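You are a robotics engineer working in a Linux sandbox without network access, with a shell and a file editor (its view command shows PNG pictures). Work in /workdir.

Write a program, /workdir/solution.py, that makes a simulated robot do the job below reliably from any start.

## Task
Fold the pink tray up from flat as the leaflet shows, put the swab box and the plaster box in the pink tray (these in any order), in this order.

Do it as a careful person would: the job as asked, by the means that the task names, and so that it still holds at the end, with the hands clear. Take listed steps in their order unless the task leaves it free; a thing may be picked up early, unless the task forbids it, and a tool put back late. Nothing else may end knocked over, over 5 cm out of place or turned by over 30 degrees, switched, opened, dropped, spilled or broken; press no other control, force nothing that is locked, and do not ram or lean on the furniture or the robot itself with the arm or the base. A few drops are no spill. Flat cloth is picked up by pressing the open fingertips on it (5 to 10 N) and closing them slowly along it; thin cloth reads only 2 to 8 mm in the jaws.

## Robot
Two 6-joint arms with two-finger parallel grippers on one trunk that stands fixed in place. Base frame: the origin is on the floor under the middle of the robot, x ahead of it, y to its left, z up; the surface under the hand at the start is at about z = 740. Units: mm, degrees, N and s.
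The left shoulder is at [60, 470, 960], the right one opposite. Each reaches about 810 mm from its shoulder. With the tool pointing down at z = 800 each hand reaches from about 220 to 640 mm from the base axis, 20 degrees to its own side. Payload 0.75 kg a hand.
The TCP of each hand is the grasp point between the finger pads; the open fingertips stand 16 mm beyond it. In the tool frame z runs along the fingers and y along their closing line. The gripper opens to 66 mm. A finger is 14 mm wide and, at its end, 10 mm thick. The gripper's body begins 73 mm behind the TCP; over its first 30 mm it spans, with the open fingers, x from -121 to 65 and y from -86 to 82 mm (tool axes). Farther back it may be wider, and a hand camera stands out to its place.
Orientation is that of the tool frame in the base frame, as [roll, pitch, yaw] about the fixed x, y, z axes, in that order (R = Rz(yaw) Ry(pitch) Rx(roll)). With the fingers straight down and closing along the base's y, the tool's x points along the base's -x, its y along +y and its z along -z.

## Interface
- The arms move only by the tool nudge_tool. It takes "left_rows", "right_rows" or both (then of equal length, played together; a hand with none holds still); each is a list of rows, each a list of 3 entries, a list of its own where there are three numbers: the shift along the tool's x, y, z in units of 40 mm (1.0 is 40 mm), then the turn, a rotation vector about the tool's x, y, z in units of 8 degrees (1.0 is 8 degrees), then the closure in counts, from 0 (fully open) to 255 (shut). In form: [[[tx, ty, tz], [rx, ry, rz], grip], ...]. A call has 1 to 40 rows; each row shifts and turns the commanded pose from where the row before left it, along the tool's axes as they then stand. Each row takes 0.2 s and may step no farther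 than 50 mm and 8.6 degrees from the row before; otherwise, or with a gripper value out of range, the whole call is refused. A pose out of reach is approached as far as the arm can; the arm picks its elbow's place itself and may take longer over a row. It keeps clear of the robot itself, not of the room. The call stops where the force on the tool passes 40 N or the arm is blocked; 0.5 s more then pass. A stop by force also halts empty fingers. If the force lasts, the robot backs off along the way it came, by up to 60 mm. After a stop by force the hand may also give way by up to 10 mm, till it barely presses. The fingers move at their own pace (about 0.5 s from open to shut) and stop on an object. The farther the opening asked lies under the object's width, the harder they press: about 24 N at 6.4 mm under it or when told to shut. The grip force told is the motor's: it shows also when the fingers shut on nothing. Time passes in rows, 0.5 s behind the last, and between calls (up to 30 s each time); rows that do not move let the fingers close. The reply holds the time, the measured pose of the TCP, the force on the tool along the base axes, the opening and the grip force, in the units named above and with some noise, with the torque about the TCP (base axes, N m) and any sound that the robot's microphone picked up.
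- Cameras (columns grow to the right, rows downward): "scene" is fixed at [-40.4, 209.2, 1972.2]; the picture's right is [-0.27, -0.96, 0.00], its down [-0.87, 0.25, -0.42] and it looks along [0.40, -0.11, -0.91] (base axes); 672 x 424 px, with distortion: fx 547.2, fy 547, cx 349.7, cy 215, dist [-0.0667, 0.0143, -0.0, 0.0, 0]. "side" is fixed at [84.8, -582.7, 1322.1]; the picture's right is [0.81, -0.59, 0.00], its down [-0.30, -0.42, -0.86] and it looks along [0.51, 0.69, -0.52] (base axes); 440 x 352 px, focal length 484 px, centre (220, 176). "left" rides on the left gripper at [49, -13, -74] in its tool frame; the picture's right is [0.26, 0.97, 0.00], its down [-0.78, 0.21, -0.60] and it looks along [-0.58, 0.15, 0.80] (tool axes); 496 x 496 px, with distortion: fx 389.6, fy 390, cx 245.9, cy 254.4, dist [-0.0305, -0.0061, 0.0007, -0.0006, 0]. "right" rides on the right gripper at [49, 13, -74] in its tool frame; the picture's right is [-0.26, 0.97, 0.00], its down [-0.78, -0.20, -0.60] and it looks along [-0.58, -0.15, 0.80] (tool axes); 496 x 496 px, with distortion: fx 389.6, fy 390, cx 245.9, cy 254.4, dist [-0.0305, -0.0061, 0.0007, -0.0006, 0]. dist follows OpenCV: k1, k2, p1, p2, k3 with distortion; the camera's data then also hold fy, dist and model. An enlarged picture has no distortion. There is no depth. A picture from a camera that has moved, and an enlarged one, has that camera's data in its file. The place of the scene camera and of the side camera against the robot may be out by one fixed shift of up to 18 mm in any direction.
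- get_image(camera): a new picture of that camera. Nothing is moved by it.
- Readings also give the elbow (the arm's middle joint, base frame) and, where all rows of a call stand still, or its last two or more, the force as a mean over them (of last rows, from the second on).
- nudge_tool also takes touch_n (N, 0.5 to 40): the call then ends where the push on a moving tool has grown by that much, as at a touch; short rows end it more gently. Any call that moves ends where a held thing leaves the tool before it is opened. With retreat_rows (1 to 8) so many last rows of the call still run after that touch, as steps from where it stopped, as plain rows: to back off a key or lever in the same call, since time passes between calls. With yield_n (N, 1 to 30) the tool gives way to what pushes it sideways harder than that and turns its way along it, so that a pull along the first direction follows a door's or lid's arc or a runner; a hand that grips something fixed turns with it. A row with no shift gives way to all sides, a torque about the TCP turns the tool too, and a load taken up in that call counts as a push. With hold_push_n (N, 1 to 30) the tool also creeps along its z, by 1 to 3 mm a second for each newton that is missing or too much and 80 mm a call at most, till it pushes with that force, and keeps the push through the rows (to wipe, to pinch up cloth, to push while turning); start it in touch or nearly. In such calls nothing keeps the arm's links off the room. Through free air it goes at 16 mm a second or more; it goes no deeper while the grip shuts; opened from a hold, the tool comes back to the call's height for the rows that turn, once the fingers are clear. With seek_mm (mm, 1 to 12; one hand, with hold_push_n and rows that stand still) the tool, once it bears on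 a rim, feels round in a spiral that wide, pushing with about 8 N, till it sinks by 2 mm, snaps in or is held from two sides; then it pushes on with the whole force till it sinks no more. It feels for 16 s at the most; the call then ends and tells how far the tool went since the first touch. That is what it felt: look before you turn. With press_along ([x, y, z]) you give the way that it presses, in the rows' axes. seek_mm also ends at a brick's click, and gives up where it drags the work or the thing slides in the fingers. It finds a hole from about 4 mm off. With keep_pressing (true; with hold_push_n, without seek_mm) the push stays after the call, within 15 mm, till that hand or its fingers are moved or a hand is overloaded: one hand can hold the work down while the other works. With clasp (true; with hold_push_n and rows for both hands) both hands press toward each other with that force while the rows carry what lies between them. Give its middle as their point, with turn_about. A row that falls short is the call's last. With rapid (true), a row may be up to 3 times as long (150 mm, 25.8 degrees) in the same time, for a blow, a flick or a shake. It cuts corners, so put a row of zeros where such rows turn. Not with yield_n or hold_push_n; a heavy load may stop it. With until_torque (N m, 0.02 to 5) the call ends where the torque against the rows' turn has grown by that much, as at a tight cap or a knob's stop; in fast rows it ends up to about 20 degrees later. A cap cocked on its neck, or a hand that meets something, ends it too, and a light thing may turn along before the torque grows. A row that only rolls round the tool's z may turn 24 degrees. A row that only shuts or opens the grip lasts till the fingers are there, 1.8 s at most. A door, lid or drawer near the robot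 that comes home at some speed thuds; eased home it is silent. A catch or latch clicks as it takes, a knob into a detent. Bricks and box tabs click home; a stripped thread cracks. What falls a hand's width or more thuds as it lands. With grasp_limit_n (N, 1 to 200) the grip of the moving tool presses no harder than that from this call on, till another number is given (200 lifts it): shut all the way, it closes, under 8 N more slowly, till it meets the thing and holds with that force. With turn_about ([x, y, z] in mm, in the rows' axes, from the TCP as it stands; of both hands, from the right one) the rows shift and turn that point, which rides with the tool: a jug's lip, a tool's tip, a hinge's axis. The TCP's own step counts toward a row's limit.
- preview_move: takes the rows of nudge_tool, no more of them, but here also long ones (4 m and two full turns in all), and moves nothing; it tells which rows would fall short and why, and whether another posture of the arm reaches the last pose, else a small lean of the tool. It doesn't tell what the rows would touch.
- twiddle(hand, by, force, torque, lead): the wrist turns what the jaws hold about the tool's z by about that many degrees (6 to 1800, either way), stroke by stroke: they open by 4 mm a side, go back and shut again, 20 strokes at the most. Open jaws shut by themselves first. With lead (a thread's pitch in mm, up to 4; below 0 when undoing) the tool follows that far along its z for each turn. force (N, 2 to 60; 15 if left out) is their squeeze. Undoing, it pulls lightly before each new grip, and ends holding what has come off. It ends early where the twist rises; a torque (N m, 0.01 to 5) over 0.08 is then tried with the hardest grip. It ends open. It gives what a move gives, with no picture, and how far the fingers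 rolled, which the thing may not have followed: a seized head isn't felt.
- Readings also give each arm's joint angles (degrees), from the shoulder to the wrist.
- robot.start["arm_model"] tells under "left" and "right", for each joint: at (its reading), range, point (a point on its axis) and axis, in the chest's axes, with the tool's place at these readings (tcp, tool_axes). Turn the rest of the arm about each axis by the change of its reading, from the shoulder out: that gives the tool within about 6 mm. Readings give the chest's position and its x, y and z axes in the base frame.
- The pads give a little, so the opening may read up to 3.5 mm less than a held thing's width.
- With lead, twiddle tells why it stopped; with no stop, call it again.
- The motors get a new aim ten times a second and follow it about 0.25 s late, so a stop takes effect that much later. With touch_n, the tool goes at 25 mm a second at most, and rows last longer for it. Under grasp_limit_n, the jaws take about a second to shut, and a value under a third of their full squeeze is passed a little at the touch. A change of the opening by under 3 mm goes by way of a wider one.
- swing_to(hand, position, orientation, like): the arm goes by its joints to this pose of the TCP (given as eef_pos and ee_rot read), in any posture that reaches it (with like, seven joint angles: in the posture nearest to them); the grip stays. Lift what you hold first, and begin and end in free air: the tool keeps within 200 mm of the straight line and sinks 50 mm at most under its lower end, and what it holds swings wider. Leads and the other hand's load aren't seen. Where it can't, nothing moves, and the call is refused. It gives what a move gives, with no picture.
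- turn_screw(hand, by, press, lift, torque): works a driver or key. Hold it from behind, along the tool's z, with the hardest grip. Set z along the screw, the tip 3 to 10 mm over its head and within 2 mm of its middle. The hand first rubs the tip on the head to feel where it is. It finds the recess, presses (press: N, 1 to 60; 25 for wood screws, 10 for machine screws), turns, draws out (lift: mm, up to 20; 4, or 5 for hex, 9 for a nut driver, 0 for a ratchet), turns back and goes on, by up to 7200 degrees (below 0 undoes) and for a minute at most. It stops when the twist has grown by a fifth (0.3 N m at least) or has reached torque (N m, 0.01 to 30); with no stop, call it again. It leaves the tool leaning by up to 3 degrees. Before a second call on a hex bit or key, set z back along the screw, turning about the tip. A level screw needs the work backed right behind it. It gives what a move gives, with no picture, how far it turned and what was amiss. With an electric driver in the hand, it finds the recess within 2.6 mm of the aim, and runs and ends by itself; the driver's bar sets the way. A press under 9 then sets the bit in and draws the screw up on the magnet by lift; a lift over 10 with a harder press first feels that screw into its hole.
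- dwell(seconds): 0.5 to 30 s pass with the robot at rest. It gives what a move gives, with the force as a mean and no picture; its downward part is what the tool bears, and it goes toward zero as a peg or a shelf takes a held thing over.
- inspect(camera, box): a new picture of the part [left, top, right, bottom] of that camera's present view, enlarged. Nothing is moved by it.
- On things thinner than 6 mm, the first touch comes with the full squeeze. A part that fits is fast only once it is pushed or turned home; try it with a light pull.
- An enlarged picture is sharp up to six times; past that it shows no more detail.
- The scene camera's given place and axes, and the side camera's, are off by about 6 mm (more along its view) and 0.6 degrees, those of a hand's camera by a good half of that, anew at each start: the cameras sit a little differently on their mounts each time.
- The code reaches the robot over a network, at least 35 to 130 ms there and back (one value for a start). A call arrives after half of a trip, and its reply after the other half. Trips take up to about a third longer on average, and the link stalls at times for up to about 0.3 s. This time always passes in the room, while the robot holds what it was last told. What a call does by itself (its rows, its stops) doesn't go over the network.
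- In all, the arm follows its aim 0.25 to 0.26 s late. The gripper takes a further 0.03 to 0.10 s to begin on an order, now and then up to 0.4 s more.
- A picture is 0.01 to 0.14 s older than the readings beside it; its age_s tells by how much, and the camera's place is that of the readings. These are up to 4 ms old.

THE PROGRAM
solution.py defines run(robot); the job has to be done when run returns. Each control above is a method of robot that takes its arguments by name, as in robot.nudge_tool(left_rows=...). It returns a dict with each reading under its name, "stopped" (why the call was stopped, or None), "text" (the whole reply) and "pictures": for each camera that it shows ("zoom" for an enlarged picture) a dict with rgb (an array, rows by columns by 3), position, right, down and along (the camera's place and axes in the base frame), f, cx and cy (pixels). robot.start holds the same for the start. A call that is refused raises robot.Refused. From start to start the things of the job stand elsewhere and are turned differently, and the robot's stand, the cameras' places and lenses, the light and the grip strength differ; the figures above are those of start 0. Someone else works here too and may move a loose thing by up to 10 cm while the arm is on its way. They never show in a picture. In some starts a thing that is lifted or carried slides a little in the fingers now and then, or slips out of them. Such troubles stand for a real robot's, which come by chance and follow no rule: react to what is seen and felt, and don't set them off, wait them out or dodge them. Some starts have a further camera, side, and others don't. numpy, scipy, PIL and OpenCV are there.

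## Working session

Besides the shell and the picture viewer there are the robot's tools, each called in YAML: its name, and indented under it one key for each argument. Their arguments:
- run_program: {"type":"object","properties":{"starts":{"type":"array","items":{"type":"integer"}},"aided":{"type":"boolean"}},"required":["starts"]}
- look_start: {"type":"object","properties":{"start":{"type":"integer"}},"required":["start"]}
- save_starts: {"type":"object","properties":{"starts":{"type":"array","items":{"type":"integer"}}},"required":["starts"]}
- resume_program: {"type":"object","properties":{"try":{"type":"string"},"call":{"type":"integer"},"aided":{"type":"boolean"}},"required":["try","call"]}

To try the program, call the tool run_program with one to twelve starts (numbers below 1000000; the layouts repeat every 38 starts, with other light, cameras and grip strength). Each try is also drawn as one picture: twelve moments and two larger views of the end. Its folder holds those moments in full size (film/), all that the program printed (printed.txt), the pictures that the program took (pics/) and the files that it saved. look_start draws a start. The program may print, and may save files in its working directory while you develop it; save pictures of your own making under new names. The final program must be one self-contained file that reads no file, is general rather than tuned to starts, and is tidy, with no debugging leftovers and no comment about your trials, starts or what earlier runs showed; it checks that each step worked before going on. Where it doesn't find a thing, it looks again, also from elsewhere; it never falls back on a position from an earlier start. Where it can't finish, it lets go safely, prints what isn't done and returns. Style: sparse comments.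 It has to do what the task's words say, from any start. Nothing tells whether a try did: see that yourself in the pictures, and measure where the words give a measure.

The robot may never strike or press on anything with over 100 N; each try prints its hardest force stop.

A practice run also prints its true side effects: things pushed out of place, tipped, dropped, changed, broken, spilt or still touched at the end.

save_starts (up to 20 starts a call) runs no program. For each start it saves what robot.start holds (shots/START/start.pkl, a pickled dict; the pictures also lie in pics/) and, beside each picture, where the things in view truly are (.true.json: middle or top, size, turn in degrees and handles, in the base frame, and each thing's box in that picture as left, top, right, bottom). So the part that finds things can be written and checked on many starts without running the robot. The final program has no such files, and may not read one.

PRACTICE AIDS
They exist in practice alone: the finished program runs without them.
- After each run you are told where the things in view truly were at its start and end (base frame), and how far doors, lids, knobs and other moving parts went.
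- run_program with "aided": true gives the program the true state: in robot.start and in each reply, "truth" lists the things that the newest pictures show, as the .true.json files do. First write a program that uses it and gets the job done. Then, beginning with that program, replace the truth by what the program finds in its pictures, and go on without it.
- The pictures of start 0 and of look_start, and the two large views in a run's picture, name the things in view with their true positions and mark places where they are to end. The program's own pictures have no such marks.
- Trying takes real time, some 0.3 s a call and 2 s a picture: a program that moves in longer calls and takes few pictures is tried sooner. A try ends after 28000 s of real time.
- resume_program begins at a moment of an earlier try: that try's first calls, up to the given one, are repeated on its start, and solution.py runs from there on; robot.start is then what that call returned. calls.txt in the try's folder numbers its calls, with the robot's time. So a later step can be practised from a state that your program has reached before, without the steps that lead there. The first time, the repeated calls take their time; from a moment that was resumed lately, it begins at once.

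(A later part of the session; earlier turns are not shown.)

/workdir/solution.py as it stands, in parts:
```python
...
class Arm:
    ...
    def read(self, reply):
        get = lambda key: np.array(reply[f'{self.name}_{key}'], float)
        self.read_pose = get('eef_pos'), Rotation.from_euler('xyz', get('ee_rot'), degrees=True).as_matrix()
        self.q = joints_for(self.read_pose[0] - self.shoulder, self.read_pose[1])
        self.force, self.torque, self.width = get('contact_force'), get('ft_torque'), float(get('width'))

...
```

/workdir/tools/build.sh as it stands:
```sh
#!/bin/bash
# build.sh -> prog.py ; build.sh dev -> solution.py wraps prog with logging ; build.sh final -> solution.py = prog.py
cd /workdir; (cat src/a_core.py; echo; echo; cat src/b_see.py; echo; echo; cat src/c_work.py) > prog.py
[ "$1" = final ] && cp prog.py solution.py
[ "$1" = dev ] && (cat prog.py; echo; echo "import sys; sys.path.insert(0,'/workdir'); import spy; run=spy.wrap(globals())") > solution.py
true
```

```bash
cd /workdir; tools/build.sh dev; for s in 362 90 39 96 33 389 43 359; do python3 -c "
import sys;sys.path.insert(0,'tools');from clutter import OFF;o=OFF[$s%38][0];print($s,o,'faces',-378+o[1],269+o[1])"; grep -E '\||^bench' runs/070_start$s/log.txt; done; ls runs/070_start362/pics | grep png | tail -4; ls runs/070_start389/pics | grep png | tail -3
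```

```text
362 (0, 100) faces -278 369
99999999999999999999999999999999999999999999999991............................................................|................................................................................................44554577765599
999999999999999979999999999999999999976443....................................................................|................................................................................................44554577765599
bench [376 32 -90] left shift [0 1 -4]
90 (0, 0) faces -378 269
99999999999999999999999999999999999999999999997531............................................................|.....................................................................34557788878877766666667999999999999999999
999999999999999999972.........................................................................................|.....................................................................34557788878877766666667999999999999999999
bench [390 -31 -90] right shift [-1 -3 8]
39 (0, 0) faces -378 269
99999999999999999999999999999999999999999.....................................................................|....................................................................234555433323333333333333459999999999999999
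99999999999999999865..........................................................................................|....................................................................234555433323333333333333459999999999999999
bench [395 -33 -90] right shift [0 -1 6]
96 (0, 100) faces -278 369
999999999999999999999999999999999999999999999988765543321.....................................................|....................................................................................................3467767666
9999999999999999433239999999999999999998431...................................................................|....................................................................................................3467767666
bench [368 38 -90] left shift [-2 -2 11]
33 (0, 200) faces -178 469
9999999999999999999999999999999999999999999999999999999999995432..............................................|..............................................................................................................
99999999999999999999999999999999999996....8999999999999999995432..............................................|..............................................................................................................
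bench [388 72 -90] left shift [0 -0 2]
389 (0, -100) faces -478 169
..............................................................................................................|..........................................13555666679998888888999999999999999999999999999999999999999999999999
..............................................................................................................|..........................................13555666679998888765855655667633899999999999999999999999999999999999
bench [398 -89 -90] right shift [0 -0 -2]
43 (50, -50) faces -428 219
989877862.....................................................................................................|...................................................................1133267889999999999999999999999999999999999
989877862.....................................................................................................|...................................................................1121.33333334542.11325699999999999999999999
bench [363 -24 -90] right shift [-3 3 11]
359 (0, 150) faces -228 419
99999999999999999999999999999999999999999999999999999999972...................................................|................................................................9999999999999999999999999999999999999999999999
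99999999999999999999999999999999999999999999999999999999972...................................................|................................................................99999999999999999999999999952.....359666963113
bench [389 25 -90] left shift [-1 3 5]
027_zoom.png
028_zoom.png
031_right.png
033_right.png
028_zoom.png
031_left.png
033_left.png
```

```bash
cd /workdir && cp -r src state/src_071 && cat tools/build.sh && tools/build.sh final && wc solution.py && grep -n "spy\|open(" solution.py | head; python -c "import ast;ast.parse(open('solution.py').read());print('ok')"; ls
```

```text
#!/bin/bash
# build.sh -> prog.py ; build.sh dev -> solution.py wraps prog with logging ; build.sh final -> solution.py = prog.py
cd /workdir; (cat src/a_core.py; echo; echo; cat src/b_see.py; echo; echo; cat src/c_work.py) > prog.py
[ "$1" = final ] && cp prog.py solution.py
[ "$1" = dev ] && (cat prog.py; echo; echo "import sys; sys.path.insert(0,'/workdir'); import spy; run=spy.wrap(globals())") > solution.py
true
 1497  8541 71000 solution.py
ok
__pycache__
cal.py
core.py
dev.py
full_aided.py
job.py
lib0.py
mot.py
pics
prog.py
runs
see.py
shots
solution.py
spy.py
src
start0
state
tools
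view
vis0.py
```

run_program:
  starts: [1030,1032,1035,1037,1040,1042,1046,1049,1051,1054,1057,1062]

```text
start 1030: the program ran to its end; ended at 990 s after 364 calls; force stops 0; side effects: none; picture: runs/071_start1030/film.png
truly, at the start (base frame, mm): pink tray middle [392.0, 139.0, 741.0], turned -86.0 degrees; swab box middle [551.0, 132.0, 758.0], turned -73.0 degrees; pink tray inside top [396.0, 140.0, 742.0], turned -86.0 degrees; plaster box middle [499.0, -157.0, 758.0], turned 115.0 degrees; sale burst middle [479.0, 425.0, 812.0], turned -90.0 degrees; pink tray left inner wall middle [380.0, 305.0, 741.0], turned to 0.0 degrees (shut 90.0, open 0.0); pink tray left wall top middle [382.0, 279.0, 741.0], turned to 0.0 degrees (shut 90.0, open 0.0); pink tray left outer wall middle [384.0, 253.0, 741.0], turned to 0.0 degrees (shut 90.0, open 0.0); pink tray left back ear middle [467.0, 260.0, 741.0], turned to 0.0 degrees (shut 90.0, open 0.0); figure two tile middle [286.0, 453.0, 776.0], turned -90.0 degrees; pink tray left front ear middle [301.0, 248.0, 741.0], turned to 0.0 degrees (shut 90.0, open 0.0); black lane ticket middle [287.0, -477.0, 766.0], turned -90.0 degrees; yellow travel pack middle [422.0, -435.0, 776.0], turned -85.0 degrees; figure seven tile middle [286.0, 520.0, 776.0], turned -90.0 degrees; pink tray back wall middle [476.0, 145.0, 741.0], turned to -0.0 degrees (shut 90.0, open 0.0); pink tray front wall middle [308.0, 133.0, 741.0], turned to 0.0 degrees (shut 90.0, open 0.0)
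truly, at the end (base frame, mm): pink tray middle [407.0, 59.0, 741.0], turned -92.0 degrees; swab box middle [409.0, 95.0, 760.0], turned -92.0 degrees; pink tray inside top [411.0, 59.0, 742.0], turned -92.0 degrees; plaster box middle [408.0, 19.0, 760.0], turned 90.0 degrees; figure two tile middle [286.0, 453.0, 776.0], turned -90.0 degrees; yellow lane ticket middle [287.0, -402.0, 766.0], turned -90.0 degrees; figure seven tile middle [286.0, 520.0, 776.0], turned -90.0 degrees; black lane ticket middle [287.0, -477.0, 766.0], turned -90.0 degrees; sale burst middle [479.0, 425.0, 812.0], turned -90.0 degrees; yellow travel pack middle [422.0, -435.0, 776.0], turned -85.0 degrees; black travel pack middle [427.0, -320.0, 776.0], turned 94.0 degrees; figure zero tile middle [286.0, 587.0, 776.0], turned -90.0 degrees; blue travel pack middle [527.0, -435.0, 776.0], turned -94.0 degrees; figure rail middle [392.0, 620.0, 759.0], turned -88.0 degrees; white travel pack middle [532.0, -320.0, 776.0], turned -87.0 degrees; pink tray left front ear middle [375.0, 149.0, 764.0], turned to 89.5 degrees (shut 90.0, open 0.0)
truly, parts that move: pink tray left inner wall turns from 90 (shut) to 0 (open) degrees: 0 at the start, -1.6 to 108.5 on the way, 91.3 at the end; pink tray left wall top turns from 90 (shut) to 0 (open) degrees: 0 at the start, -0.1 to 103.6 on the way, 88.3 at the end; pink tray left outer wall turns from 90 (shut) to 0 (open) degrees: 0 at the start, 0 to 90.6 on the way, 89.4 at the end; pink tray left back ear turns from 90 (shut) to 0 (open) degrees: 0 at the start, -58.2 to 170.5 on the way, 89.5 at the end; pink tray left front ear turns from 90 (shut) to 0 (open) degrees: 0 at the start, -74.6 to 171.1 on the way, 89.5 at the end; pink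 tray back wall turns from 90 (shut) to 0 (open) degrees: -0 at the start, -0 to 158.5 on the way, 86.6 at the end; pink tray front wall turns from 90 (shut) to 0 (open) degrees: 0 at the start, 0 to 163.1 on the way, 87.6 at the end; pink tray right outer wall turns from 90 (shut) to 0 (open) degrees: 0 at the start, 0 to 90.5 on the way, 89.4 at the end
The tray is folded and holds both boxes.

start 1032: the program ran to its end; ended at 1244 s after 478 calls; force stops 1, the hardest at 40 N; side effects: none; picture: runs/071_start1032/film.png
truly, at the start (base frame, mm): pink tray middle [328.0, 20.0, 741.0], turned 63.0 degrees; swab box middle [537.0, 87.0, 758.0], turned -66.0 degrees; pink tray inside top [325.0, 22.0, 742.0], turned 63.0 degrees; plaster box middle [531.0, -84.0, 758.0], turned 91.0 degrees; pink tray right back ear middle [307.0, 161.0, 741.0], turned to 0.0 degrees (shut 90.0, open 0.0); pink tray right outer wall middle [380.0, 122.0, 741.0], turned to 0.0 degrees (shut 90.0, open 0.0); pink tray right wall top middle [392.0, 145.0, 741.0], turned to 0.0 degrees (shut 90.0, open 0.0); pink tray right inner wall middle [404.0, 168.0, 741.0], turned to 0.0 degrees (shut 90.0, open 0.0); sale burst middle [480.0, 325.0, 812.0], turned -90.0 degrees; black lane ticket middle [287.0, -577.0, 766.0], turned -90.0 degrees; pink tray back wall middle [253.0, 59.0, 741.0], turned to -0.0 degrees (shut 90.0, open 0.0); pink tray right front ear middle [454.0, 85.0, 741.0], turned to 0.0 degrees (shut 90.0, open 0.0); yellow travel pack middle [422.0, -535.0, 776.0], turned -85.0 degrees; figure two tile middle [287.0, 352.0, 776.0], turned -90.0 degrees; pink tray front wall middle [403.0, -18.0, 741.0], turned to 0.0 degrees (shut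 90.0, open 0.0); pink tray left back ear middle [202.0, -44.0, 741.0], turned to 0.0 degrees (shut 90.0, open 0.0)
truly, at the end (base frame, mm): pink tray middle [407.0, 45.0, 741.0], turned 87.0 degrees; swab box middle [406.0, 84.0, 760.0], turned 88.0 degrees; pink tray inside top [403.0, 45.0, 742.0], turned 87.0 degrees; plaster box middle [406.0, 9.0, 760.0], turned 87.0 degrees; figure seven tile middle [287.0, 419.0, 776.0], turned -90.0 degrees; figure two tile middle [287.0, 352.0, 776.0], turned -90.0 degrees; figure zero tile middle [287.0, 487.0, 776.0], turned -90.0 degrees; yellow lane ticket middle [287.0, -502.0, 766.0], turned -90.0 degrees; black travel pack middle [427.0, -420.0, 776.0], turned 94.0 degrees; figure rail middle [392.0, 520.0, 759.0], turned -88.0 degrees; sale burst middle [484.0, 329.0, 813.0], turned -90.0 degrees; black lane ticket middle [287.0, -577.0, 766.0], turned -90.0 degrees; yellow travel pack middle [422.0, -535.0, 776.0], turned -85.0 degrees; white travel pack middle [532.0, -420.0, 776.0], turned -87.0 degrees; sign foot middle [507.0, 520.0, 754.0], turned -90.0 degrees; blue travel pack middle [527.0, -535.0, 776.0], turned -94.0 degrees
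truly, parts that move: pink tray right back ear turns from 90 (shut) to 0 (open) degrees: 0 at the start, -73.9 to 172 on the way, 89.5 at the end; pink tray right outer wall turns from 90 (shut) to 0 (open) degrees: 0 at the start, 0 to 90.6 on the way, 89.4 at the end; pink tray right wall top turns from 90 (shut) to 0 (open) degrees: 0 at the start, 0 to 104.3 on the way, 88.2 at the end; pink tray right inner wall turns from 90 (shut) to 0 (open) degrees: 0 at the start, -1.6 to 107.7 on the way, 91.4 at the end; pink tray back wall turns from 90 (shut) to 0 (open) degrees: -0 at the start, -0 to 162.7 on the way, 87.1 at the end; pink tray right front ear turns from 90 (shut) to 0 (open) degrees: 0 at the start, -73.5 to 167.3 on the way, 89.5 at the end; pink tray front wall turns from 90 (shut) to 0 (open) degrees: 0 at the start, 0 to 162.6 on the way, 88.3 at the end; pink tray left back ear turns from 90 (shut) to 0 (open) degrees: 0 at the start, -73.9 to 164.1 on the way, 89.5 at the end
slide_box: the fingers do not feel what they should press on
slide_box: the fingers do not feel what they should press on
slide_box: the fingers do not feel what they should press on
slide_box: the fingers do not feel what they should press on
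slide_box: the plaster box is not where it was
The tray is folded and holds both boxes.

start 1035: the program ran to its end; ended at 1043 s after 369 calls; force stops 1, the hardest at 40 N; side effects: none; picture: runs/071_start1035/film.png
truly, at the start (base frame, mm): pink tray middle [388.0, -63.0, 741.0], turned -84.0 degrees; swab box middle [555.0, 19.0, 758.0], turned -125.0 degrees; pink tray inside top [392.0, -63.0, 742.0], turned -84.0 degrees; plaster box middle [556.0, -102.0, 758.0], turned -127.0 degrees; sale burst middle [479.0, 225.0, 812.0], turned -90.0 degrees; pink tray right wall top middle [403.0, -203.0, 741.0], turned to 0.0 degrees (shut 90.0, open 0.0); pink tray right front ear middle [317.0, -186.0, 741.0], turned to 0.0 degrees (shut 90.0, open 0.0); pink tray right inner wall middle [405.0, -228.0, 741.0], turned to 0.0 degrees (shut 90.0, open 0.0); pink tray right outer wall middle [400.0, -177.0, 741.0], turned to 0.0 degrees (shut 90.0, open 0.0); pink tray left wall top middle [373.0, 76.0, 741.0], turned to 0.0 degrees (shut 90.0, open 0.0); pink tray left inner wall middle [370.0, 102.0, 741.0], turned to 0.0 degrees (shut 90.0, open 0.0); pink tray left outer wall middle [375.0, 51.0, 741.0], turned to 0.0 degrees (shut 90.0, open 0.0); pink tray left front ear middle [293.0, 42.0, 741.0], turned to 0.0 degrees (shut 90.0, open 0.0); figure two tile middle [286.0, 253.0, 776.0], turned -90.0 degrees; pink tray left back ear middle [458.0, 60.0, 741.0], turned to 0.0 degrees (shut 90.0, open 0.0); pink tray right back ear middle [483.0, -169.0, 741.0], turned to 0.0 degrees (shut 90.0, open 0.0)
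truly, at the end (base frame, mm): pink tray middle [411.0, -97.0, 741.0], turned -90.0 degrees; swab box middle [412.0, -68.0, 760.0], turned -92.0 degrees; pink tray inside top [415.0, -97.0, 742.0], turned -90.0 degrees; plaster box middle [417.0, -143.0, 760.0], turned -89.0 degrees; figure zero tile middle [286.0, 387.0, 776.0], turned -90.0 degrees; figure seven tile middle [286.0, 320.0, 776.0], turned -90.0 degrees; figure rail middle [392.0, 420.0, 759.0], turned -88.0 degrees; figure two tile middle [286.0, 253.0, 776.0], turned -90.0 degrees; black travel pack middle [427.0, -520.0, 776.0], turned 94.0 degrees; yellow lane ticket middle [287.0, -602.0, 766.0], turned -90.0 degrees; sale burst middle [479.0, 225.0, 812.0], turned -90.0 degrees; pink tray right front ear middle [376.0, -186.0, 764.0], turned to 89.5 degrees (shut 90.0, open 0.0); pink tray right wall top middle [411.0, -186.0, 788.0], turned to 88.6 degrees (shut 90.0, open 0.0); sign foot middle [507.0, 420.0, 754.0], turned -90.0 degrees; pink tray right outer wall middle [411.0, -188.0, 765.0], turned to 89.4 degrees (shut 90.0, open 0.0); pink tray right inner wall middle [411.0, -183.0, 765.0], turned to 90.6 degrees (shut 90.0, open 0.0)
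truly, parts that move: pink tray right wall top turns from 90 (shut) to 0 (open) degrees: 0 at the start, 0 to 104.1 on the way, 88.6 at the end; pink tray right front ear turns from 90 (shut) to 0 (open) degrees: 0 at the start, -75.8 to 170 on the way, 89.5 at the end; pink tray right inner wall turns from 90 (shut) to 0 (open) degrees: 0 at the start, -1.6 to 108.1 on the way, 90.6 at the end; pink tray right outer wall turns from 90 (shut) to 0 (open) degrees: 0 at the start, 0 to 90.5 on the way, 89.4 at the end; pink tray left wall top turns from 90 (shut) to 0 (open) degrees: 0 at the start, 0 to 103.8 on the way, 89.9 at the end; pink tray left inner wall turns from 90 (shut) to 0 (open) degrees: 0 at the start, -1.5 to 107.2 on the way, 90.6 at the end; pink tray left outer wall turns from 90 (shut) to 0 (open) degrees: 0 at the start, 0 to 90.5 on the way, 89.4 at the end; pink tray left front ear turns from 90 (shut) to 0 (open) degrees: 0 at the start, -75.8 to 169.9 on the way, 89.5 at the end
The tray is folded and holds both boxes.

start 1037: the program ran to its end; ended at 999 s after 361 calls; force stops 0; side effects: none; picture: runs/071_start1037/film.png
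truly, at the start (base frame, mm): pink tray middle [367.0, 128.0, 741.0], turned -88.0 degrees; swab box middle [558.0, 120.0, 758.0], turned -52.0 degrees; pink tray inside top [371.0, 128.0, 742.0], turned -88.0 degrees; plaster box middle [545.0, -33.0, 758.0], turned 4.0 degrees; pink tray left inner wall middle [362.0, 294.0, 741.0], turned to 0.0 degrees (shut 90.0, open 0.0); sale burst middle [479.0, 525.0, 812.0], turned -90.0 degrees; pink tray left wall top middle [362.0, 269.0, 741.0], turned to 0.0 degrees (shut 90.0, open 0.0); pink tray left back ear middle [446.0, 246.0, 741.0], turned to 0.0 degrees (shut 90.0, open 0.0); pink tray left outer wall middle [363.0, 243.0, 741.0], turned to 0.0 degrees (shut 90.0, open 0.0); pink tray left front ear middle [280.0, 241.0, 741.0], turned to 0.0 degrees (shut 90.0, open 0.0); pink tray back wall middle [451.0, 131.0, 741.0], turned to -0.0 degrees (shut 90.0, open 0.0); figure two tile middle [286.0, 553.0, 776.0], turned -90.0 degrees; pink tray front wall middle [282.0, 126.0, 741.0], turned to 0.0 degrees (shut 90.0, open 0.0); figure seven tile middle [286.0, 620.0, 776.0], turned -90.0 degrees; shelf tray leaflet middle [730.0, 193.0, 873.0], turned -89.0 degrees; black lane ticket middle [287.0, -377.0, 766.0], turned -90.0 degrees
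truly, at the end (base frame, mm): pink tray middle [407.0, 119.0, 741.0], turned -91.0 degrees; swab box middle [410.0, 160.0, 760.0], turned -92.0 degrees; pink tray inside top [411.0, 119.0, 742.0], turned -91.0 degrees; plaster box middle [408.0, 84.0, 760.0], turned 88.0 degrees; black lane ticket middle [287.0, -377.0, 766.0], turned -90.0 degrees; yellow lane ticket middle [287.0, -302.0, 766.0], turned -90.0 degrees; figure two tile middle [286.0, 553.0, 776.0], turned -90.0 degrees; yellow travel pack middle [422.0, -335.0, 776.0], turned -85.0 degrees; sale burst middle [479.0, 525.0, 812.0], turned -90.0 degrees; pink tray left front ear middle [374.0, 208.0, 764.0], turned to 89.5 degrees (shut 90.0, open 0.0); pink tray left wall top middle [409.0, 207.0, 788.0], turned to 87.8 degrees (shut 90.0, open 0.0); pink tray left outer wall middle [409.0, 210.0, 765.0], turned to 89.4 degrees (shut 90.0, open 0.0); black travel pack middle [427.0, -220.0, 776.0], turned 94.0 degrees; pink tray left inner wall middle [409.0, 205.0, 765.0], turned to 91.7 degrees (shut 90.0, open 0.0); pink tray left back ear middle [444.0, 206.0, 764.0], turned to 89.5 degrees (shut 90.0, open 0.0); blue travel pack middle [527.0, -335.0, 776.0], turned -94.0 degrees
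truly, parts that move: pink tray left inner wall turns from 90 (shut) to 0 (open) degrees: 0 at the start, -1.6 to 108 on the way, 91.7 at the end; pink tray left wall top turns from 90 (shut) to 0 (open) degrees: 0 at the start, 0 to 104.2 on the way, 87.8 at the end; pink tray left back ear turns from 90 (shut) to 0 (open) degrees: 0 at the start, -73.3 to 169.8 on the way, 89.5 at the end; pink tray left outer wall turns from 90 (shut) to 0 (open) degrees: 0 at the start, 0 to 90.6 on the way, 89.4 at the end; pink tray left front ear turns from 90 (shut) to 0 (open) degrees: 0 at the start, -74.9 to 170.2 on the way, 89.5 at the end; pink tray back wall turns from 90 (shut) to 0 (open) degrees: -0 at the start, -0 to 162.5 on the way, 88.1 at the end; pink tray front wall turns from 90 (shut) to 0 (open) degrees: 0 at the start, 0 to 163.2 on the way, 87.7 at the end; pink tray right front ear turns from 90 (shut) to 0 (open) degrees: 0 at the start, -74.9 to 163.6 on the way, 89.5 at the end
The tray is folded and holds both boxes.

start 1040: the program ran to its end; ended at 1092 s after 408 calls; force stops 4, the hardest at 40 N; side effects: none; picture: runs/071_start1040/film.png
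truly, at the start (base frame, mm): pink tray middle [383.0, 65.0, 741.0], turned -102.0 degrees; swab box middle [555.0, -41.0, 758.0], turned -81.0 degrees; pink tray inside top [387.0, 64.0, 742.0], turned -102.0 degrees; plaster box middle [546.0, -174.0, 758.0], turned 124.0 degrees; pink tray front wall middle [301.0, 83.0, 741.0], turned to 0.0 degrees (shut 90.0, open 0.0); pink tray left front ear middle [327.0, 195.0, 741.0], turned to 0.0 degrees (shut 90.0, open 0.0); pink tray left outer wall middle [408.0, 177.0, 741.0], turned to 0.0 degrees (shut 90.0, open 0.0); pink tray left wall top middle [413.0, 202.0, 741.0], turned to 0.0 degrees (shut 90.0, open 0.0); pink tray left inner wall middle [419.0, 227.0, 741.0], turned to 0.0 degrees (shut 90.0, open 0.0); sale burst middle [480.0, 325.0, 812.0], turned -90.0 degrees; pink tray back wall middle [466.0, 47.0, 741.0], turned to -0.0 degrees (shut 90.0, open 0.0); pink tray left back ear middle [489.0, 160.0, 741.0], turned to 0.0 degrees (shut 90.0, open 0.0); pink tray right front ear middle [277.0, -29.0, 741.0], turned to 0.0 degrees (shut 90.0, open 0.0); pink tray right outer wall middle [359.0, -47.0, 741.0], turned to 0.0 degrees (shut 90.0, open 0.0); figure two tile middle [287.0, 352.0, 776.0], turned -90.0 degrees; pink tray right inner wall middle [348.0, -97.0, 741.0], turned to 0.0 degrees (shut 90.0, open 0.0)
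truly, at the end (base frame, mm): pink tray middle [402.0, -18.0, 741.0], turned -95.0 degrees; swab box middle [402.0, 19.0, 760.0], turned -97.0 degrees; pink tray inside top [406.0, -18.0, 742.0], turned -95.0 degrees; plaster box middle [403.0, -55.0, 760.0], turned 85.0 degrees; figure seven tile middle [287.0, 419.0, 776.0], turned -90.0 degrees; figure two tile middle [287.0, 352.0, 776.0], turned -90.0 degrees; figure zero tile middle [287.0, 487.0, 776.0], turned -90.0 degrees; yellow lane ticket middle [287.0, -502.0, 766.0], turned -90.0 degrees; black travel pack middle [427.0, -420.0, 776.0], turned 94.0 degrees; sale burst middle [480.0, 325.0, 812.0], turned -90.0 degrees; black lane ticket middle [287.0, -577.0, 766.0], turned -90.0 degrees; yellow travel pack middle [422.0, -535.0, 776.0], turned -85.0 degrees; figure rail middle [392.0, 520.0, 759.0], turned -88.0 degrees; white travel pack middle [532.0, -420.0, 776.0], turned -87.0 degrees; blue travel pack middle [527.0, -535.0, 776.0], turned -94.0 degrees; sign foot middle [507.0, 520.0, 754.0], turned -90.0 degrees
truly, parts that move: pink tray front wall turns from 90 (shut) to 0 (open) degrees: 0 at the start, 0 to 163.3 on the way, 87.9 at the end; pink tray left front ear turns from 90 (shut) to 0 (open) degrees: 0 at the start, -75.1 to 168.2 on the way, 89.5 at the end; pink tray left outer wall turns from 90 (shut) to 0 (open) degrees: 0 at the start, 0 to 90.6 on the way, 89.4 at the end; pink tray left wall top turns from 90 (shut) to 0 (open) degrees: 0 at the start, 0 to 104.6 on the way, 87.7 at the end; pink tray left inner wall turns from 90 (shut) to 0 (open) degrees: 0 at the start, -0.8 to 104.4 on the way, 92.7 at the end; pink tray back wall turns from 90 (shut) to 0 (open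) degrees: -0 at the start, -0 to 162.1 on the way, 87.5 at the end; pink tray left back ear turns from 90 (shut) to 0 (open) degrees: 0 at the start, -72.2 to 164.1 on the way, 89.5 at the end; pink tray right front ear turns from 90 (shut) to 0 (open) degrees: 0 at the start, -75.1 to 168.7 on the way, 89.5 at the end
The tray is folded and holds both boxes.

start 1042: the program ran to its end; ended at 858 s after 303 calls; force stops 0; side effects: none; picture: runs/071_start1042/film.png
truly, at the start (base frame, mm): pink tray middle [396.0, -9.0, 741.0], turned -80.0 degrees; swab box middle [585.0, 146.0, 758.0], turned 137.0 degrees; pink tray inside top [400.0, -8.0, 742.0], turned -80.0 degrees; plaster box middle [600.0, -189.0, 758.0], turned -21.0 degrees; pink tray right front ear middle [334.0, -137.0, 741.0], turned to 0.0 degrees (shut 90.0, open 0.0); pink tray right outer wall middle [416.0, -122.0, 741.0], turned to 0.0 degrees (shut 90.0, open 0.0); pink tray right wall top middle [421.0, -147.0, 741.0], turned to 0.0 degrees (shut 90.0, open 0.0); pink tray right inner wall middle [425.0, -172.0, 741.0], turned to 0.0 degrees (shut 90.0, open 0.0); pink tray front wall middle [313.0, -24.0, 741.0], turned to 0.0 degrees (shut 90.0, open 0.0); pink tray right back ear middle [498.0, -108.0, 741.0], turned to 0.0 degrees (shut 90.0, open 0.0); figure zero tile middle [337.0, 437.0, 776.0], turned -90.0 degrees; figure rail middle [442.0, 470.0, 759.0], turned -88.0 degrees; pink tray back wall middle [480.0, 6.0, 741.0], turned to -0.0 degrees (shut 90.0, open 0.0); pink tray left front ear middle [295.0, 90.0, 741.0], turned to 0.0 degrees (shut 90.0, open 0.0); pink tray left outer wall middle [376.0, 104.0, 741.0], turned to 0.0 degrees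 (shut 90.0, open 0.0); pink tray left wall top middle [372.0, 129.0, 741.0], turned to 0.0 degrees (shut 90.0, open 0.0)
truly, at the end (base frame, mm): pink tray middle [411.0, -51.0, 741.0], turned -86.0 degrees; swab box middle [409.0, -18.0, 760.0], turned 94.0 degrees; pink tray inside top [415.0, -51.0, 742.0], turned -86.0 degrees; plaster box middle [414.0, -91.0, 760.0], turned -87.0 degrees; figure zero tile middle [337.0, 437.0, 776.0], turned -90.0 degrees; figure seven tile middle [337.0, 369.0, 776.0], turned -90.0 degrees; figure two tile middle [337.0, 302.0, 776.0], turned -90.0 degrees; yellow lane ticket middle [337.0, -552.0, 766.0], turned -90.0 degrees; figure rail middle [442.0, 470.0, 759.0], turned -88.0 degrees; black travel pack middle [477.0, -470.0, 776.0], turned 94.0 degrees; black lane ticket middle [337.0, -628.0, 766.0], turned -90.0 degrees; sale burst middle [530.0, 275.0, 812.0], turned -90.0 degrees; yellow travel pack middle [472.0, -585.0, 776.0], turned -85.0 degrees; pink tray right front ear middle [382.0, -142.0, 764.0], turned to 89.5 degrees (shut 90.0, open 0.0); pink tray right wall top middle [417.0, -140.0, 788.0], turned to 87.9 degrees (shut 90.0, open 0.0); pink tray right outer wall middle [418.0, -142.0, 765.0], turned to 89.4 degrees (shut 90.0, open 0.0)
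truly, parts that move: pink tray right front ear turns from 90 (shut) to 0 (open) degrees: 0 at the start, -74.1 to 170.1 on the way, 89.5 at the end; pink tray right outer wall turns from 90 (shut) to 0 (open) degrees: 0 at the start, 0 to 90.5 on the way, 89.4 at the end; pink tray right wall top turns from 90 (shut) to 0 (open) degrees: 0 at the start, 0 to 103.6 on the way, 87.9 at the end; pink tray right inner wall turns from 90 (shut) to 0 (open) degrees: 0 at the start, -1.2 to 108.5 on the way, 91.8 at the end; pink tray front wall turns from 90 (shut) to 0 (open) degrees: 0 at the start, 0 to 162.9 on the way, 87.1 at the end; pink tray right back ear turns from 90 (shut) to 0 (open) degrees: 0 at the start, -73.4 to 170.1 on the way, 89.5 at the end; pink tray back wall turns from 90 (shut) to 0 (open) degrees: -0 at the start, -0 to 162.5 on the way, 88 at the end; pink tray left front ear turns from 90 (shut) to 0 (open) degrees: 0 at the start, -74.1 to 166.6 on the way, 89.5 at the end
The tray is folded and holds both boxes.

start 1046: the program ran to its end; ended at 1041 s after 377 calls; force stops 0; side effects: none; picture: runs/071_start1046/film.png
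truly, at the start (base frame, mm): pink tray middle [408.0, 102.0, 741.0], turned -80.0 degrees; swab box middle [543.0, 122.0, 759.0], turned 175.0 degrees; pink tray inside top [412.0, 102.0, 742.0], turned -80.0 degrees; plaster box middle [526.0, -83.0, 759.0], turned 62.0 degrees; sale burst middle [480.0, 425.0, 812.0], turned -90.0 degrees; pink tray left inner wall middle [379.0, 265.0, 741.0], turned to -0.0 degrees (shut 90.0, open 0.0); pink tray left wall top middle [384.0, 240.0, 741.0], turned to -0.0 degrees (shut 90.0, open 0.0); pink tray left outer wall middle [388.0, 214.0, 741.0], turned to 0.0 degrees (shut 90.0, open 0.0); pink tray left back ear middle [470.0, 229.0, 741.0], turned to 0.0 degrees (shut 90.0, open 0.0); pink tray left front ear middle [306.0, 201.0, 741.0], turned to -0.0 degrees (shut 90.0, open 0.0); figure two tile middle [287.0, 452.0, 776.0], turned -90.0 degrees; pink tray back wall middle [491.0, 116.0, 741.0], turned to -0.0 degrees (shut 90.0, open 0.0); pink tray front wall middle [324.0, 87.0, 741.0], turned to -0.0 degrees (shut 90.0, open 0.0); figure seven tile middle [287.0, 519.0, 776.0], turned -90.0 degrees; black lane ticket middle [287.0, -478.0, 766.0], turned -90.0 degrees; yellow travel pack middle [422.0, -435.0, 776.0], turned -85.0 degrees
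truly, at the end (base frame, mm): pink tray middle [401.0, 69.0, 741.0], turned -90.0 degrees; swab box middle [402.0, 107.0, 760.0], turned -91.0 degrees; pink tray inside top [405.0, 69.0, 742.0], turned -90.0 degrees; plaster box middle [404.0, 32.0, 760.0], turned 92.0 degrees; figure two tile middle [287.0, 452.0, 776.0], turned -90.0 degrees; yellow lane ticket middle [287.0, -402.0, 766.0], turned -90.0 degrees; black lane ticket middle [287.0, -478.0, 766.0], turned -90.0 degrees; yellow travel pack middle [422.0, -435.0, 776.0], turned -85.0 degrees; black travel pack middle [427.0, -320.0, 776.0], turned 94.0 degrees; sale burst middle [480.0, 425.0, 812.0], turned -90.0 degrees; figure rail middle [392.0, 620.0, 759.0], turned -88.0 degrees; blue travel pack middle [527.0, -435.0, 776.0], turned -94.0 degrees; white travel pack middle [532.0, -320.0, 776.0], turned -87.0 degrees; pink tray left front ear middle [365.0, 157.0, 764.0], turned to 89.5 degrees (shut 90.0, open 0.0); pink tray left wall top middle [400.0, 158.0, 788.0], turned to 87.3 degrees (shut 90.0, open 0.0); pink tray left outer wall middle [400.0, 160.0, 765.0], turned to 89.4 degrees (shut 90.0, open 0.0)
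truly, parts that move: pink tray left inner wall turns from 90 (shut) to 0 (open) degrees: -0 at the start, -1.6 to 107.8 on the way, 92.2 at the end; pink tray left wall top turns from 90 (shut) to 0 (open) degrees: -0 at the start, -0.1 to 104.1 on the way, 87.3 at the end; pink tray left outer wall turns from 90 (shut) to 0 (open) degrees: 0 at the start, 0 to 90.6 on the way, 89.4 at the end; pink tray left back ear turns from 90 (shut) to 0 (open) degrees: 0 at the start, -72.8 to 172 on the way, 89.5 at the end; pink tray left front ear turns from 90 (shut) to 0 (open) degrees: -0 at the start, -75.1 to 169.6 on the way, 89.5 at the end; pink tray back wall turns from 90 (shut) to 0 (open) degrees: -0 at the start, -0 to 162.3 on the way, 87.9 at the end; pink tray front wall turns from 90 (shut) to 0 (open) degrees: -0 at the start, -0 to 163.3 on the way, 88 at the end; pink tray right front ear turns from 90 (shut) to 0 (open) degrees: -0 at the start, -75.1 to 166.1 on the way, 89.5 at the end
The tray is folded and holds both boxes.

start 1049: the program ran to its end; ended at 975 s after 323 calls; force stops 0; side effects: none; picture: runs/071_start1049/film.png
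truly, at the start (base frame, mm): pink tray middle [406.0, 127.0, 741.0], turned -86.0 degrees; swab box middle [553.0, 202.0, 758.0], turned -86.0 degrees; pink tray inside top [410.0, 127.0, 742.0], turned -86.0 degrees; plaster box middle [551.0, 88.0, 758.0], turned -5.0 degrees; pink tray left inner wall middle [393.0, 292.0, 741.0], turned to 0.0 degrees (shut 90.0, open 0.0); pink tray left wall top middle [395.0, 267.0, 741.0], turned to 0.0 degrees (shut 90.0, open 0.0); pink tray left outer wall middle [397.0, 241.0, 741.0], turned to 0.0 degrees (shut 90.0, open 0.0); pink tray left front ear middle [314.0, 235.0, 741.0], turned to 0.0 degrees (shut 90.0, open 0.0); pink tray left back ear middle [480.0, 248.0, 741.0], turned to 0.0 degrees (shut 90.0, open 0.0); sale burst middle [480.0, 525.0, 812.0], turned -90.0 degrees; pink tray front wall middle [321.0, 121.0, 741.0], turned to 0.0 degrees (shut 90.0, open 0.0); pink tray back wall middle [490.0, 133.0, 741.0], turned to -0.0 degrees (shut 90.0, open 0.0); figure two tile middle [287.0, 552.0, 776.0], turned -90.0 degrees; black lane ticket middle [287.0, -378.0, 766.0], turned -90.0 degrees; yellow travel pack middle [422.0, -335.0, 776.0], turned -85.0 degrees; pink tray right outer wall middle [414.0, 13.0, 741.0], turned to 0.0 degrees (shut 90.0, open 0.0)
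truly, at the end (base frame, mm): pink tray middle [400.0, 108.0, 741.0], turned -90.0 degrees; swab box middle [403.0, 146.0, 760.0], turned -90.0 degrees; pink tray inside top [404.0, 108.0, 742.0], turned -90.0 degrees; plaster box middle [401.0, 71.0, 760.0], turned 91.0 degrees; black lane ticket middle [287.0, -378.0, 766.0], turned -90.0 degrees; yellow lane ticket middle [287.0, -302.0, 766.0], turned -90.0 degrees; yellow travel pack middle [422.0, -335.0, 776.0], turned -85.0 degrees; figure two tile middle [287.0, 552.0, 776.0], turned -90.0 degrees; sale burst middle [480.0, 525.0, 812.0], turned -90.0 degrees; black travel pack middle [427.0, -220.0, 776.0], turned 94.0 degrees; figure seven tile middle [287.0, 619.0, 776.0], turned -90.0 degrees; blue travel pack middle [527.0, -335.0, 776.0], turned -94.0 degrees; pink tray left wall top middle [400.0, 197.0, 788.0], turned to 87.8 degrees (shut 90.0, open 0.0); pink tray left front ear middle [365.0, 197.0, 764.0], turned to 89.5 degrees (shut 90.0, open 0.0); pink tray left outer wall middle [400.0, 199.0, 765.0], turned to 89.4 degrees (shut 90.0, open 0.0); pink tray left inner wall middle [400.0, 194.0, 765.0], turned to 91.8 degrees (shut 90.0, open 0.0)
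truly, parts that move: pink tray left inner wall turns from 90 (shut) to 0 (open) degrees: 0 at the start, -1.6 to 107.8 on the way, 91.8 at the end; pink tray left wall top turns from 90 (shut) to 0 (open) degrees: 0 at the start, 0 to 104.4 on the way, 87.8 at the end; pink tray left outer wall turns from 90 (shut) to 0 (open) degrees: 0 at the start, -0.1 to 90.5 on the way, 89.4 at the end; pink tray left front ear turns from 90 (shut) to 0 (open) degrees: 0 at the start, -74.5 to 168.1 on the way, 89.5 at the end; pink tray left back ear turns from 90 (shut) to 0 (open) degrees: 0 at the start, -73.5 to 170.9 on the way, 89.5 at the end; pink tray front wall turns from 90 (shut) to 0 (open) degrees: 0 at the start, 0 to 163.1 on the way, 87.5 at the end; pink tray back wall turns from 90 (shut) to 0 (open) degrees: -0 at the start, -0 to 162.5 on the way, 88.3 at the end; pink tray right outer wall turns from 90 (shut) to 0 (open) degrees: 0 at the start, -0.1 to 90.6 on the way, 89.4 at the end
The tray is folded and holds both boxes.

start 1051: the program ran to its end; ended at 1067 s after 402 calls; force stops 1, the hardest at 40 N; side effects: none; picture: runs/071_start1051/film.png
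truly, at the start (base frame, mm): pink tray middle [353.0, 67.0, 741.0], turned 59.0 degrees; swab box middle [557.0, 129.0, 758.0], turned 161.0 degrees; pink tray inside top [349.0, 69.0, 742.0], turned 59.0 degrees; plaster box middle [488.0, -119.0, 758.0], turned -97.0 degrees; pink tray right back ear middle [341.0, 209.0, 741.0], turned to 0.0 degrees (shut 90.0, open 0.0); pink tray right wall top middle [426.0, 187.0, 741.0], turned to 0.0 degrees (shut 90.0, open 0.0); pink tray right outer wall middle [412.0, 165.0, 741.0], turned to 0.0 degrees (shut 90.0, open 0.0); pink tray right inner wall middle [439.0, 209.0, 741.0], turned to 0.0 degrees (shut 90.0, open 0.0); pink tray back wall middle [281.0, 111.0, 741.0], turned to -0.0 degrees (shut 90.0, open 0.0); sale burst middle [480.0, 425.0, 812.0], turned -90.0 degrees; pink tray right front ear middle [484.0, 123.0, 741.0], turned to 0.0 degrees (shut 90.0, open 0.0); pink tray front wall middle [425.0, 23.0, 741.0], turned to 0.0 degrees (shut 90.0, open 0.0); pink tray left front ear middle [364.0, -74.0, 741.0], turned to 0.0 degrees (shut 90.0, open 0.0); figure two tile middle [287.0, 452.0, 776.0], turned -90.0 degrees; pink tray left inner wall middle [267.0, -74.0, 741.0], turned to 0.0 degrees (shut 90.0, open 0.0); pink tray left wall top middle [280.0, -53.0, 741.0], turned to 0.0 degrees (shut 90.0, open 0.0)
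truly, at the end (base frame, mm): pink tray middle [401.0, 43.0, 741.0], turned 89.0 degrees; swab box middle [405.0, 79.0, 760.0], turned 87.0 degrees; pink tray inside top [397.0, 43.0, 742.0], turned 89.0 degrees; plaster box middle [402.0, 6.0, 760.0], turned -91.0 degrees; figure two tile middle [287.0, 452.0, 776.0], turned -90.0 degrees; yellow lane ticket middle [287.0, -402.0, 766.0], turned -90.0 degrees; figure seven tile middle [287.0, 519.0, 776.0], turned -90.0 degrees; black lane ticket middle [287.0, -478.0, 766.0], turned -90.0 degrees; sale burst middle [480.0, 425.0, 812.0], turned -90.0 degrees; yellow travel pack middle [422.0, -435.0, 776.0], turned -85.0 degrees; black travel pack middle [427.0, -320.0, 776.0], turned 94.0 degrees; figure zero tile middle [287.0, 587.0, 776.0], turned -90.0 degrees; blue travel pack middle [527.0, -435.0, 776.0], turned -94.0 degrees; figure rail middle [392.0, 620.0, 759.0], turned -88.0 degrees; white travel pack middle [532.0, -320.0, 776.0], turned -87.0 degrees; pink tray right wall top middle [403.0, 131.0, 788.0], turned to 87.4 degrees (shut 90.0, open 0.0)
truly, parts that move: pink tray right back ear turns from 90 (shut) to 0 (open) degrees: 0 at the start, -74.5 to 169.3 on the way, 89.5 at the end; pink tray right wall top turns from 90 (shut) to 0 (open) degrees: 0 at the start, 0 to 104.3 on the way, 87.4 at the end; pink tray right outer wall turns from 90 (shut) to 0 (open) degrees: 0 at the start, -0.1 to 90.6 on the way, 89.4 at the end; pink tray right inner wall turns from 90 (shut) to 0 (open) degrees: 0 at the start, -1.6 to 107 on the way, 92.1 at the end; pink tray back wall turns from 90 (shut) to 0 (open) degrees: -0 at the start, -0 to 163.1 on the way, 87.7 at the end; pink tray right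 front ear turns from 90 (shut) to 0 (open) degrees: 0 at the start, -72.8 to 172 on the way, 89.5 at the end; pink tray front wall turns from 90 (shut) to 0 (open) degrees: 0 at the start, 0 to 162.3 on the way, 88.1 at the end; pink tray left front ear turns from 90 (shut) to 0 (open) degrees: 0 at the start, -72.8 to 170.5 on the way, 89.5 at the end
The tray is folded and holds both boxes.

start 1054: the program ran to its end; ended at 1159 s after 435 calls; force stops 0; side effects: none; picture: runs/071_start1054/film.png
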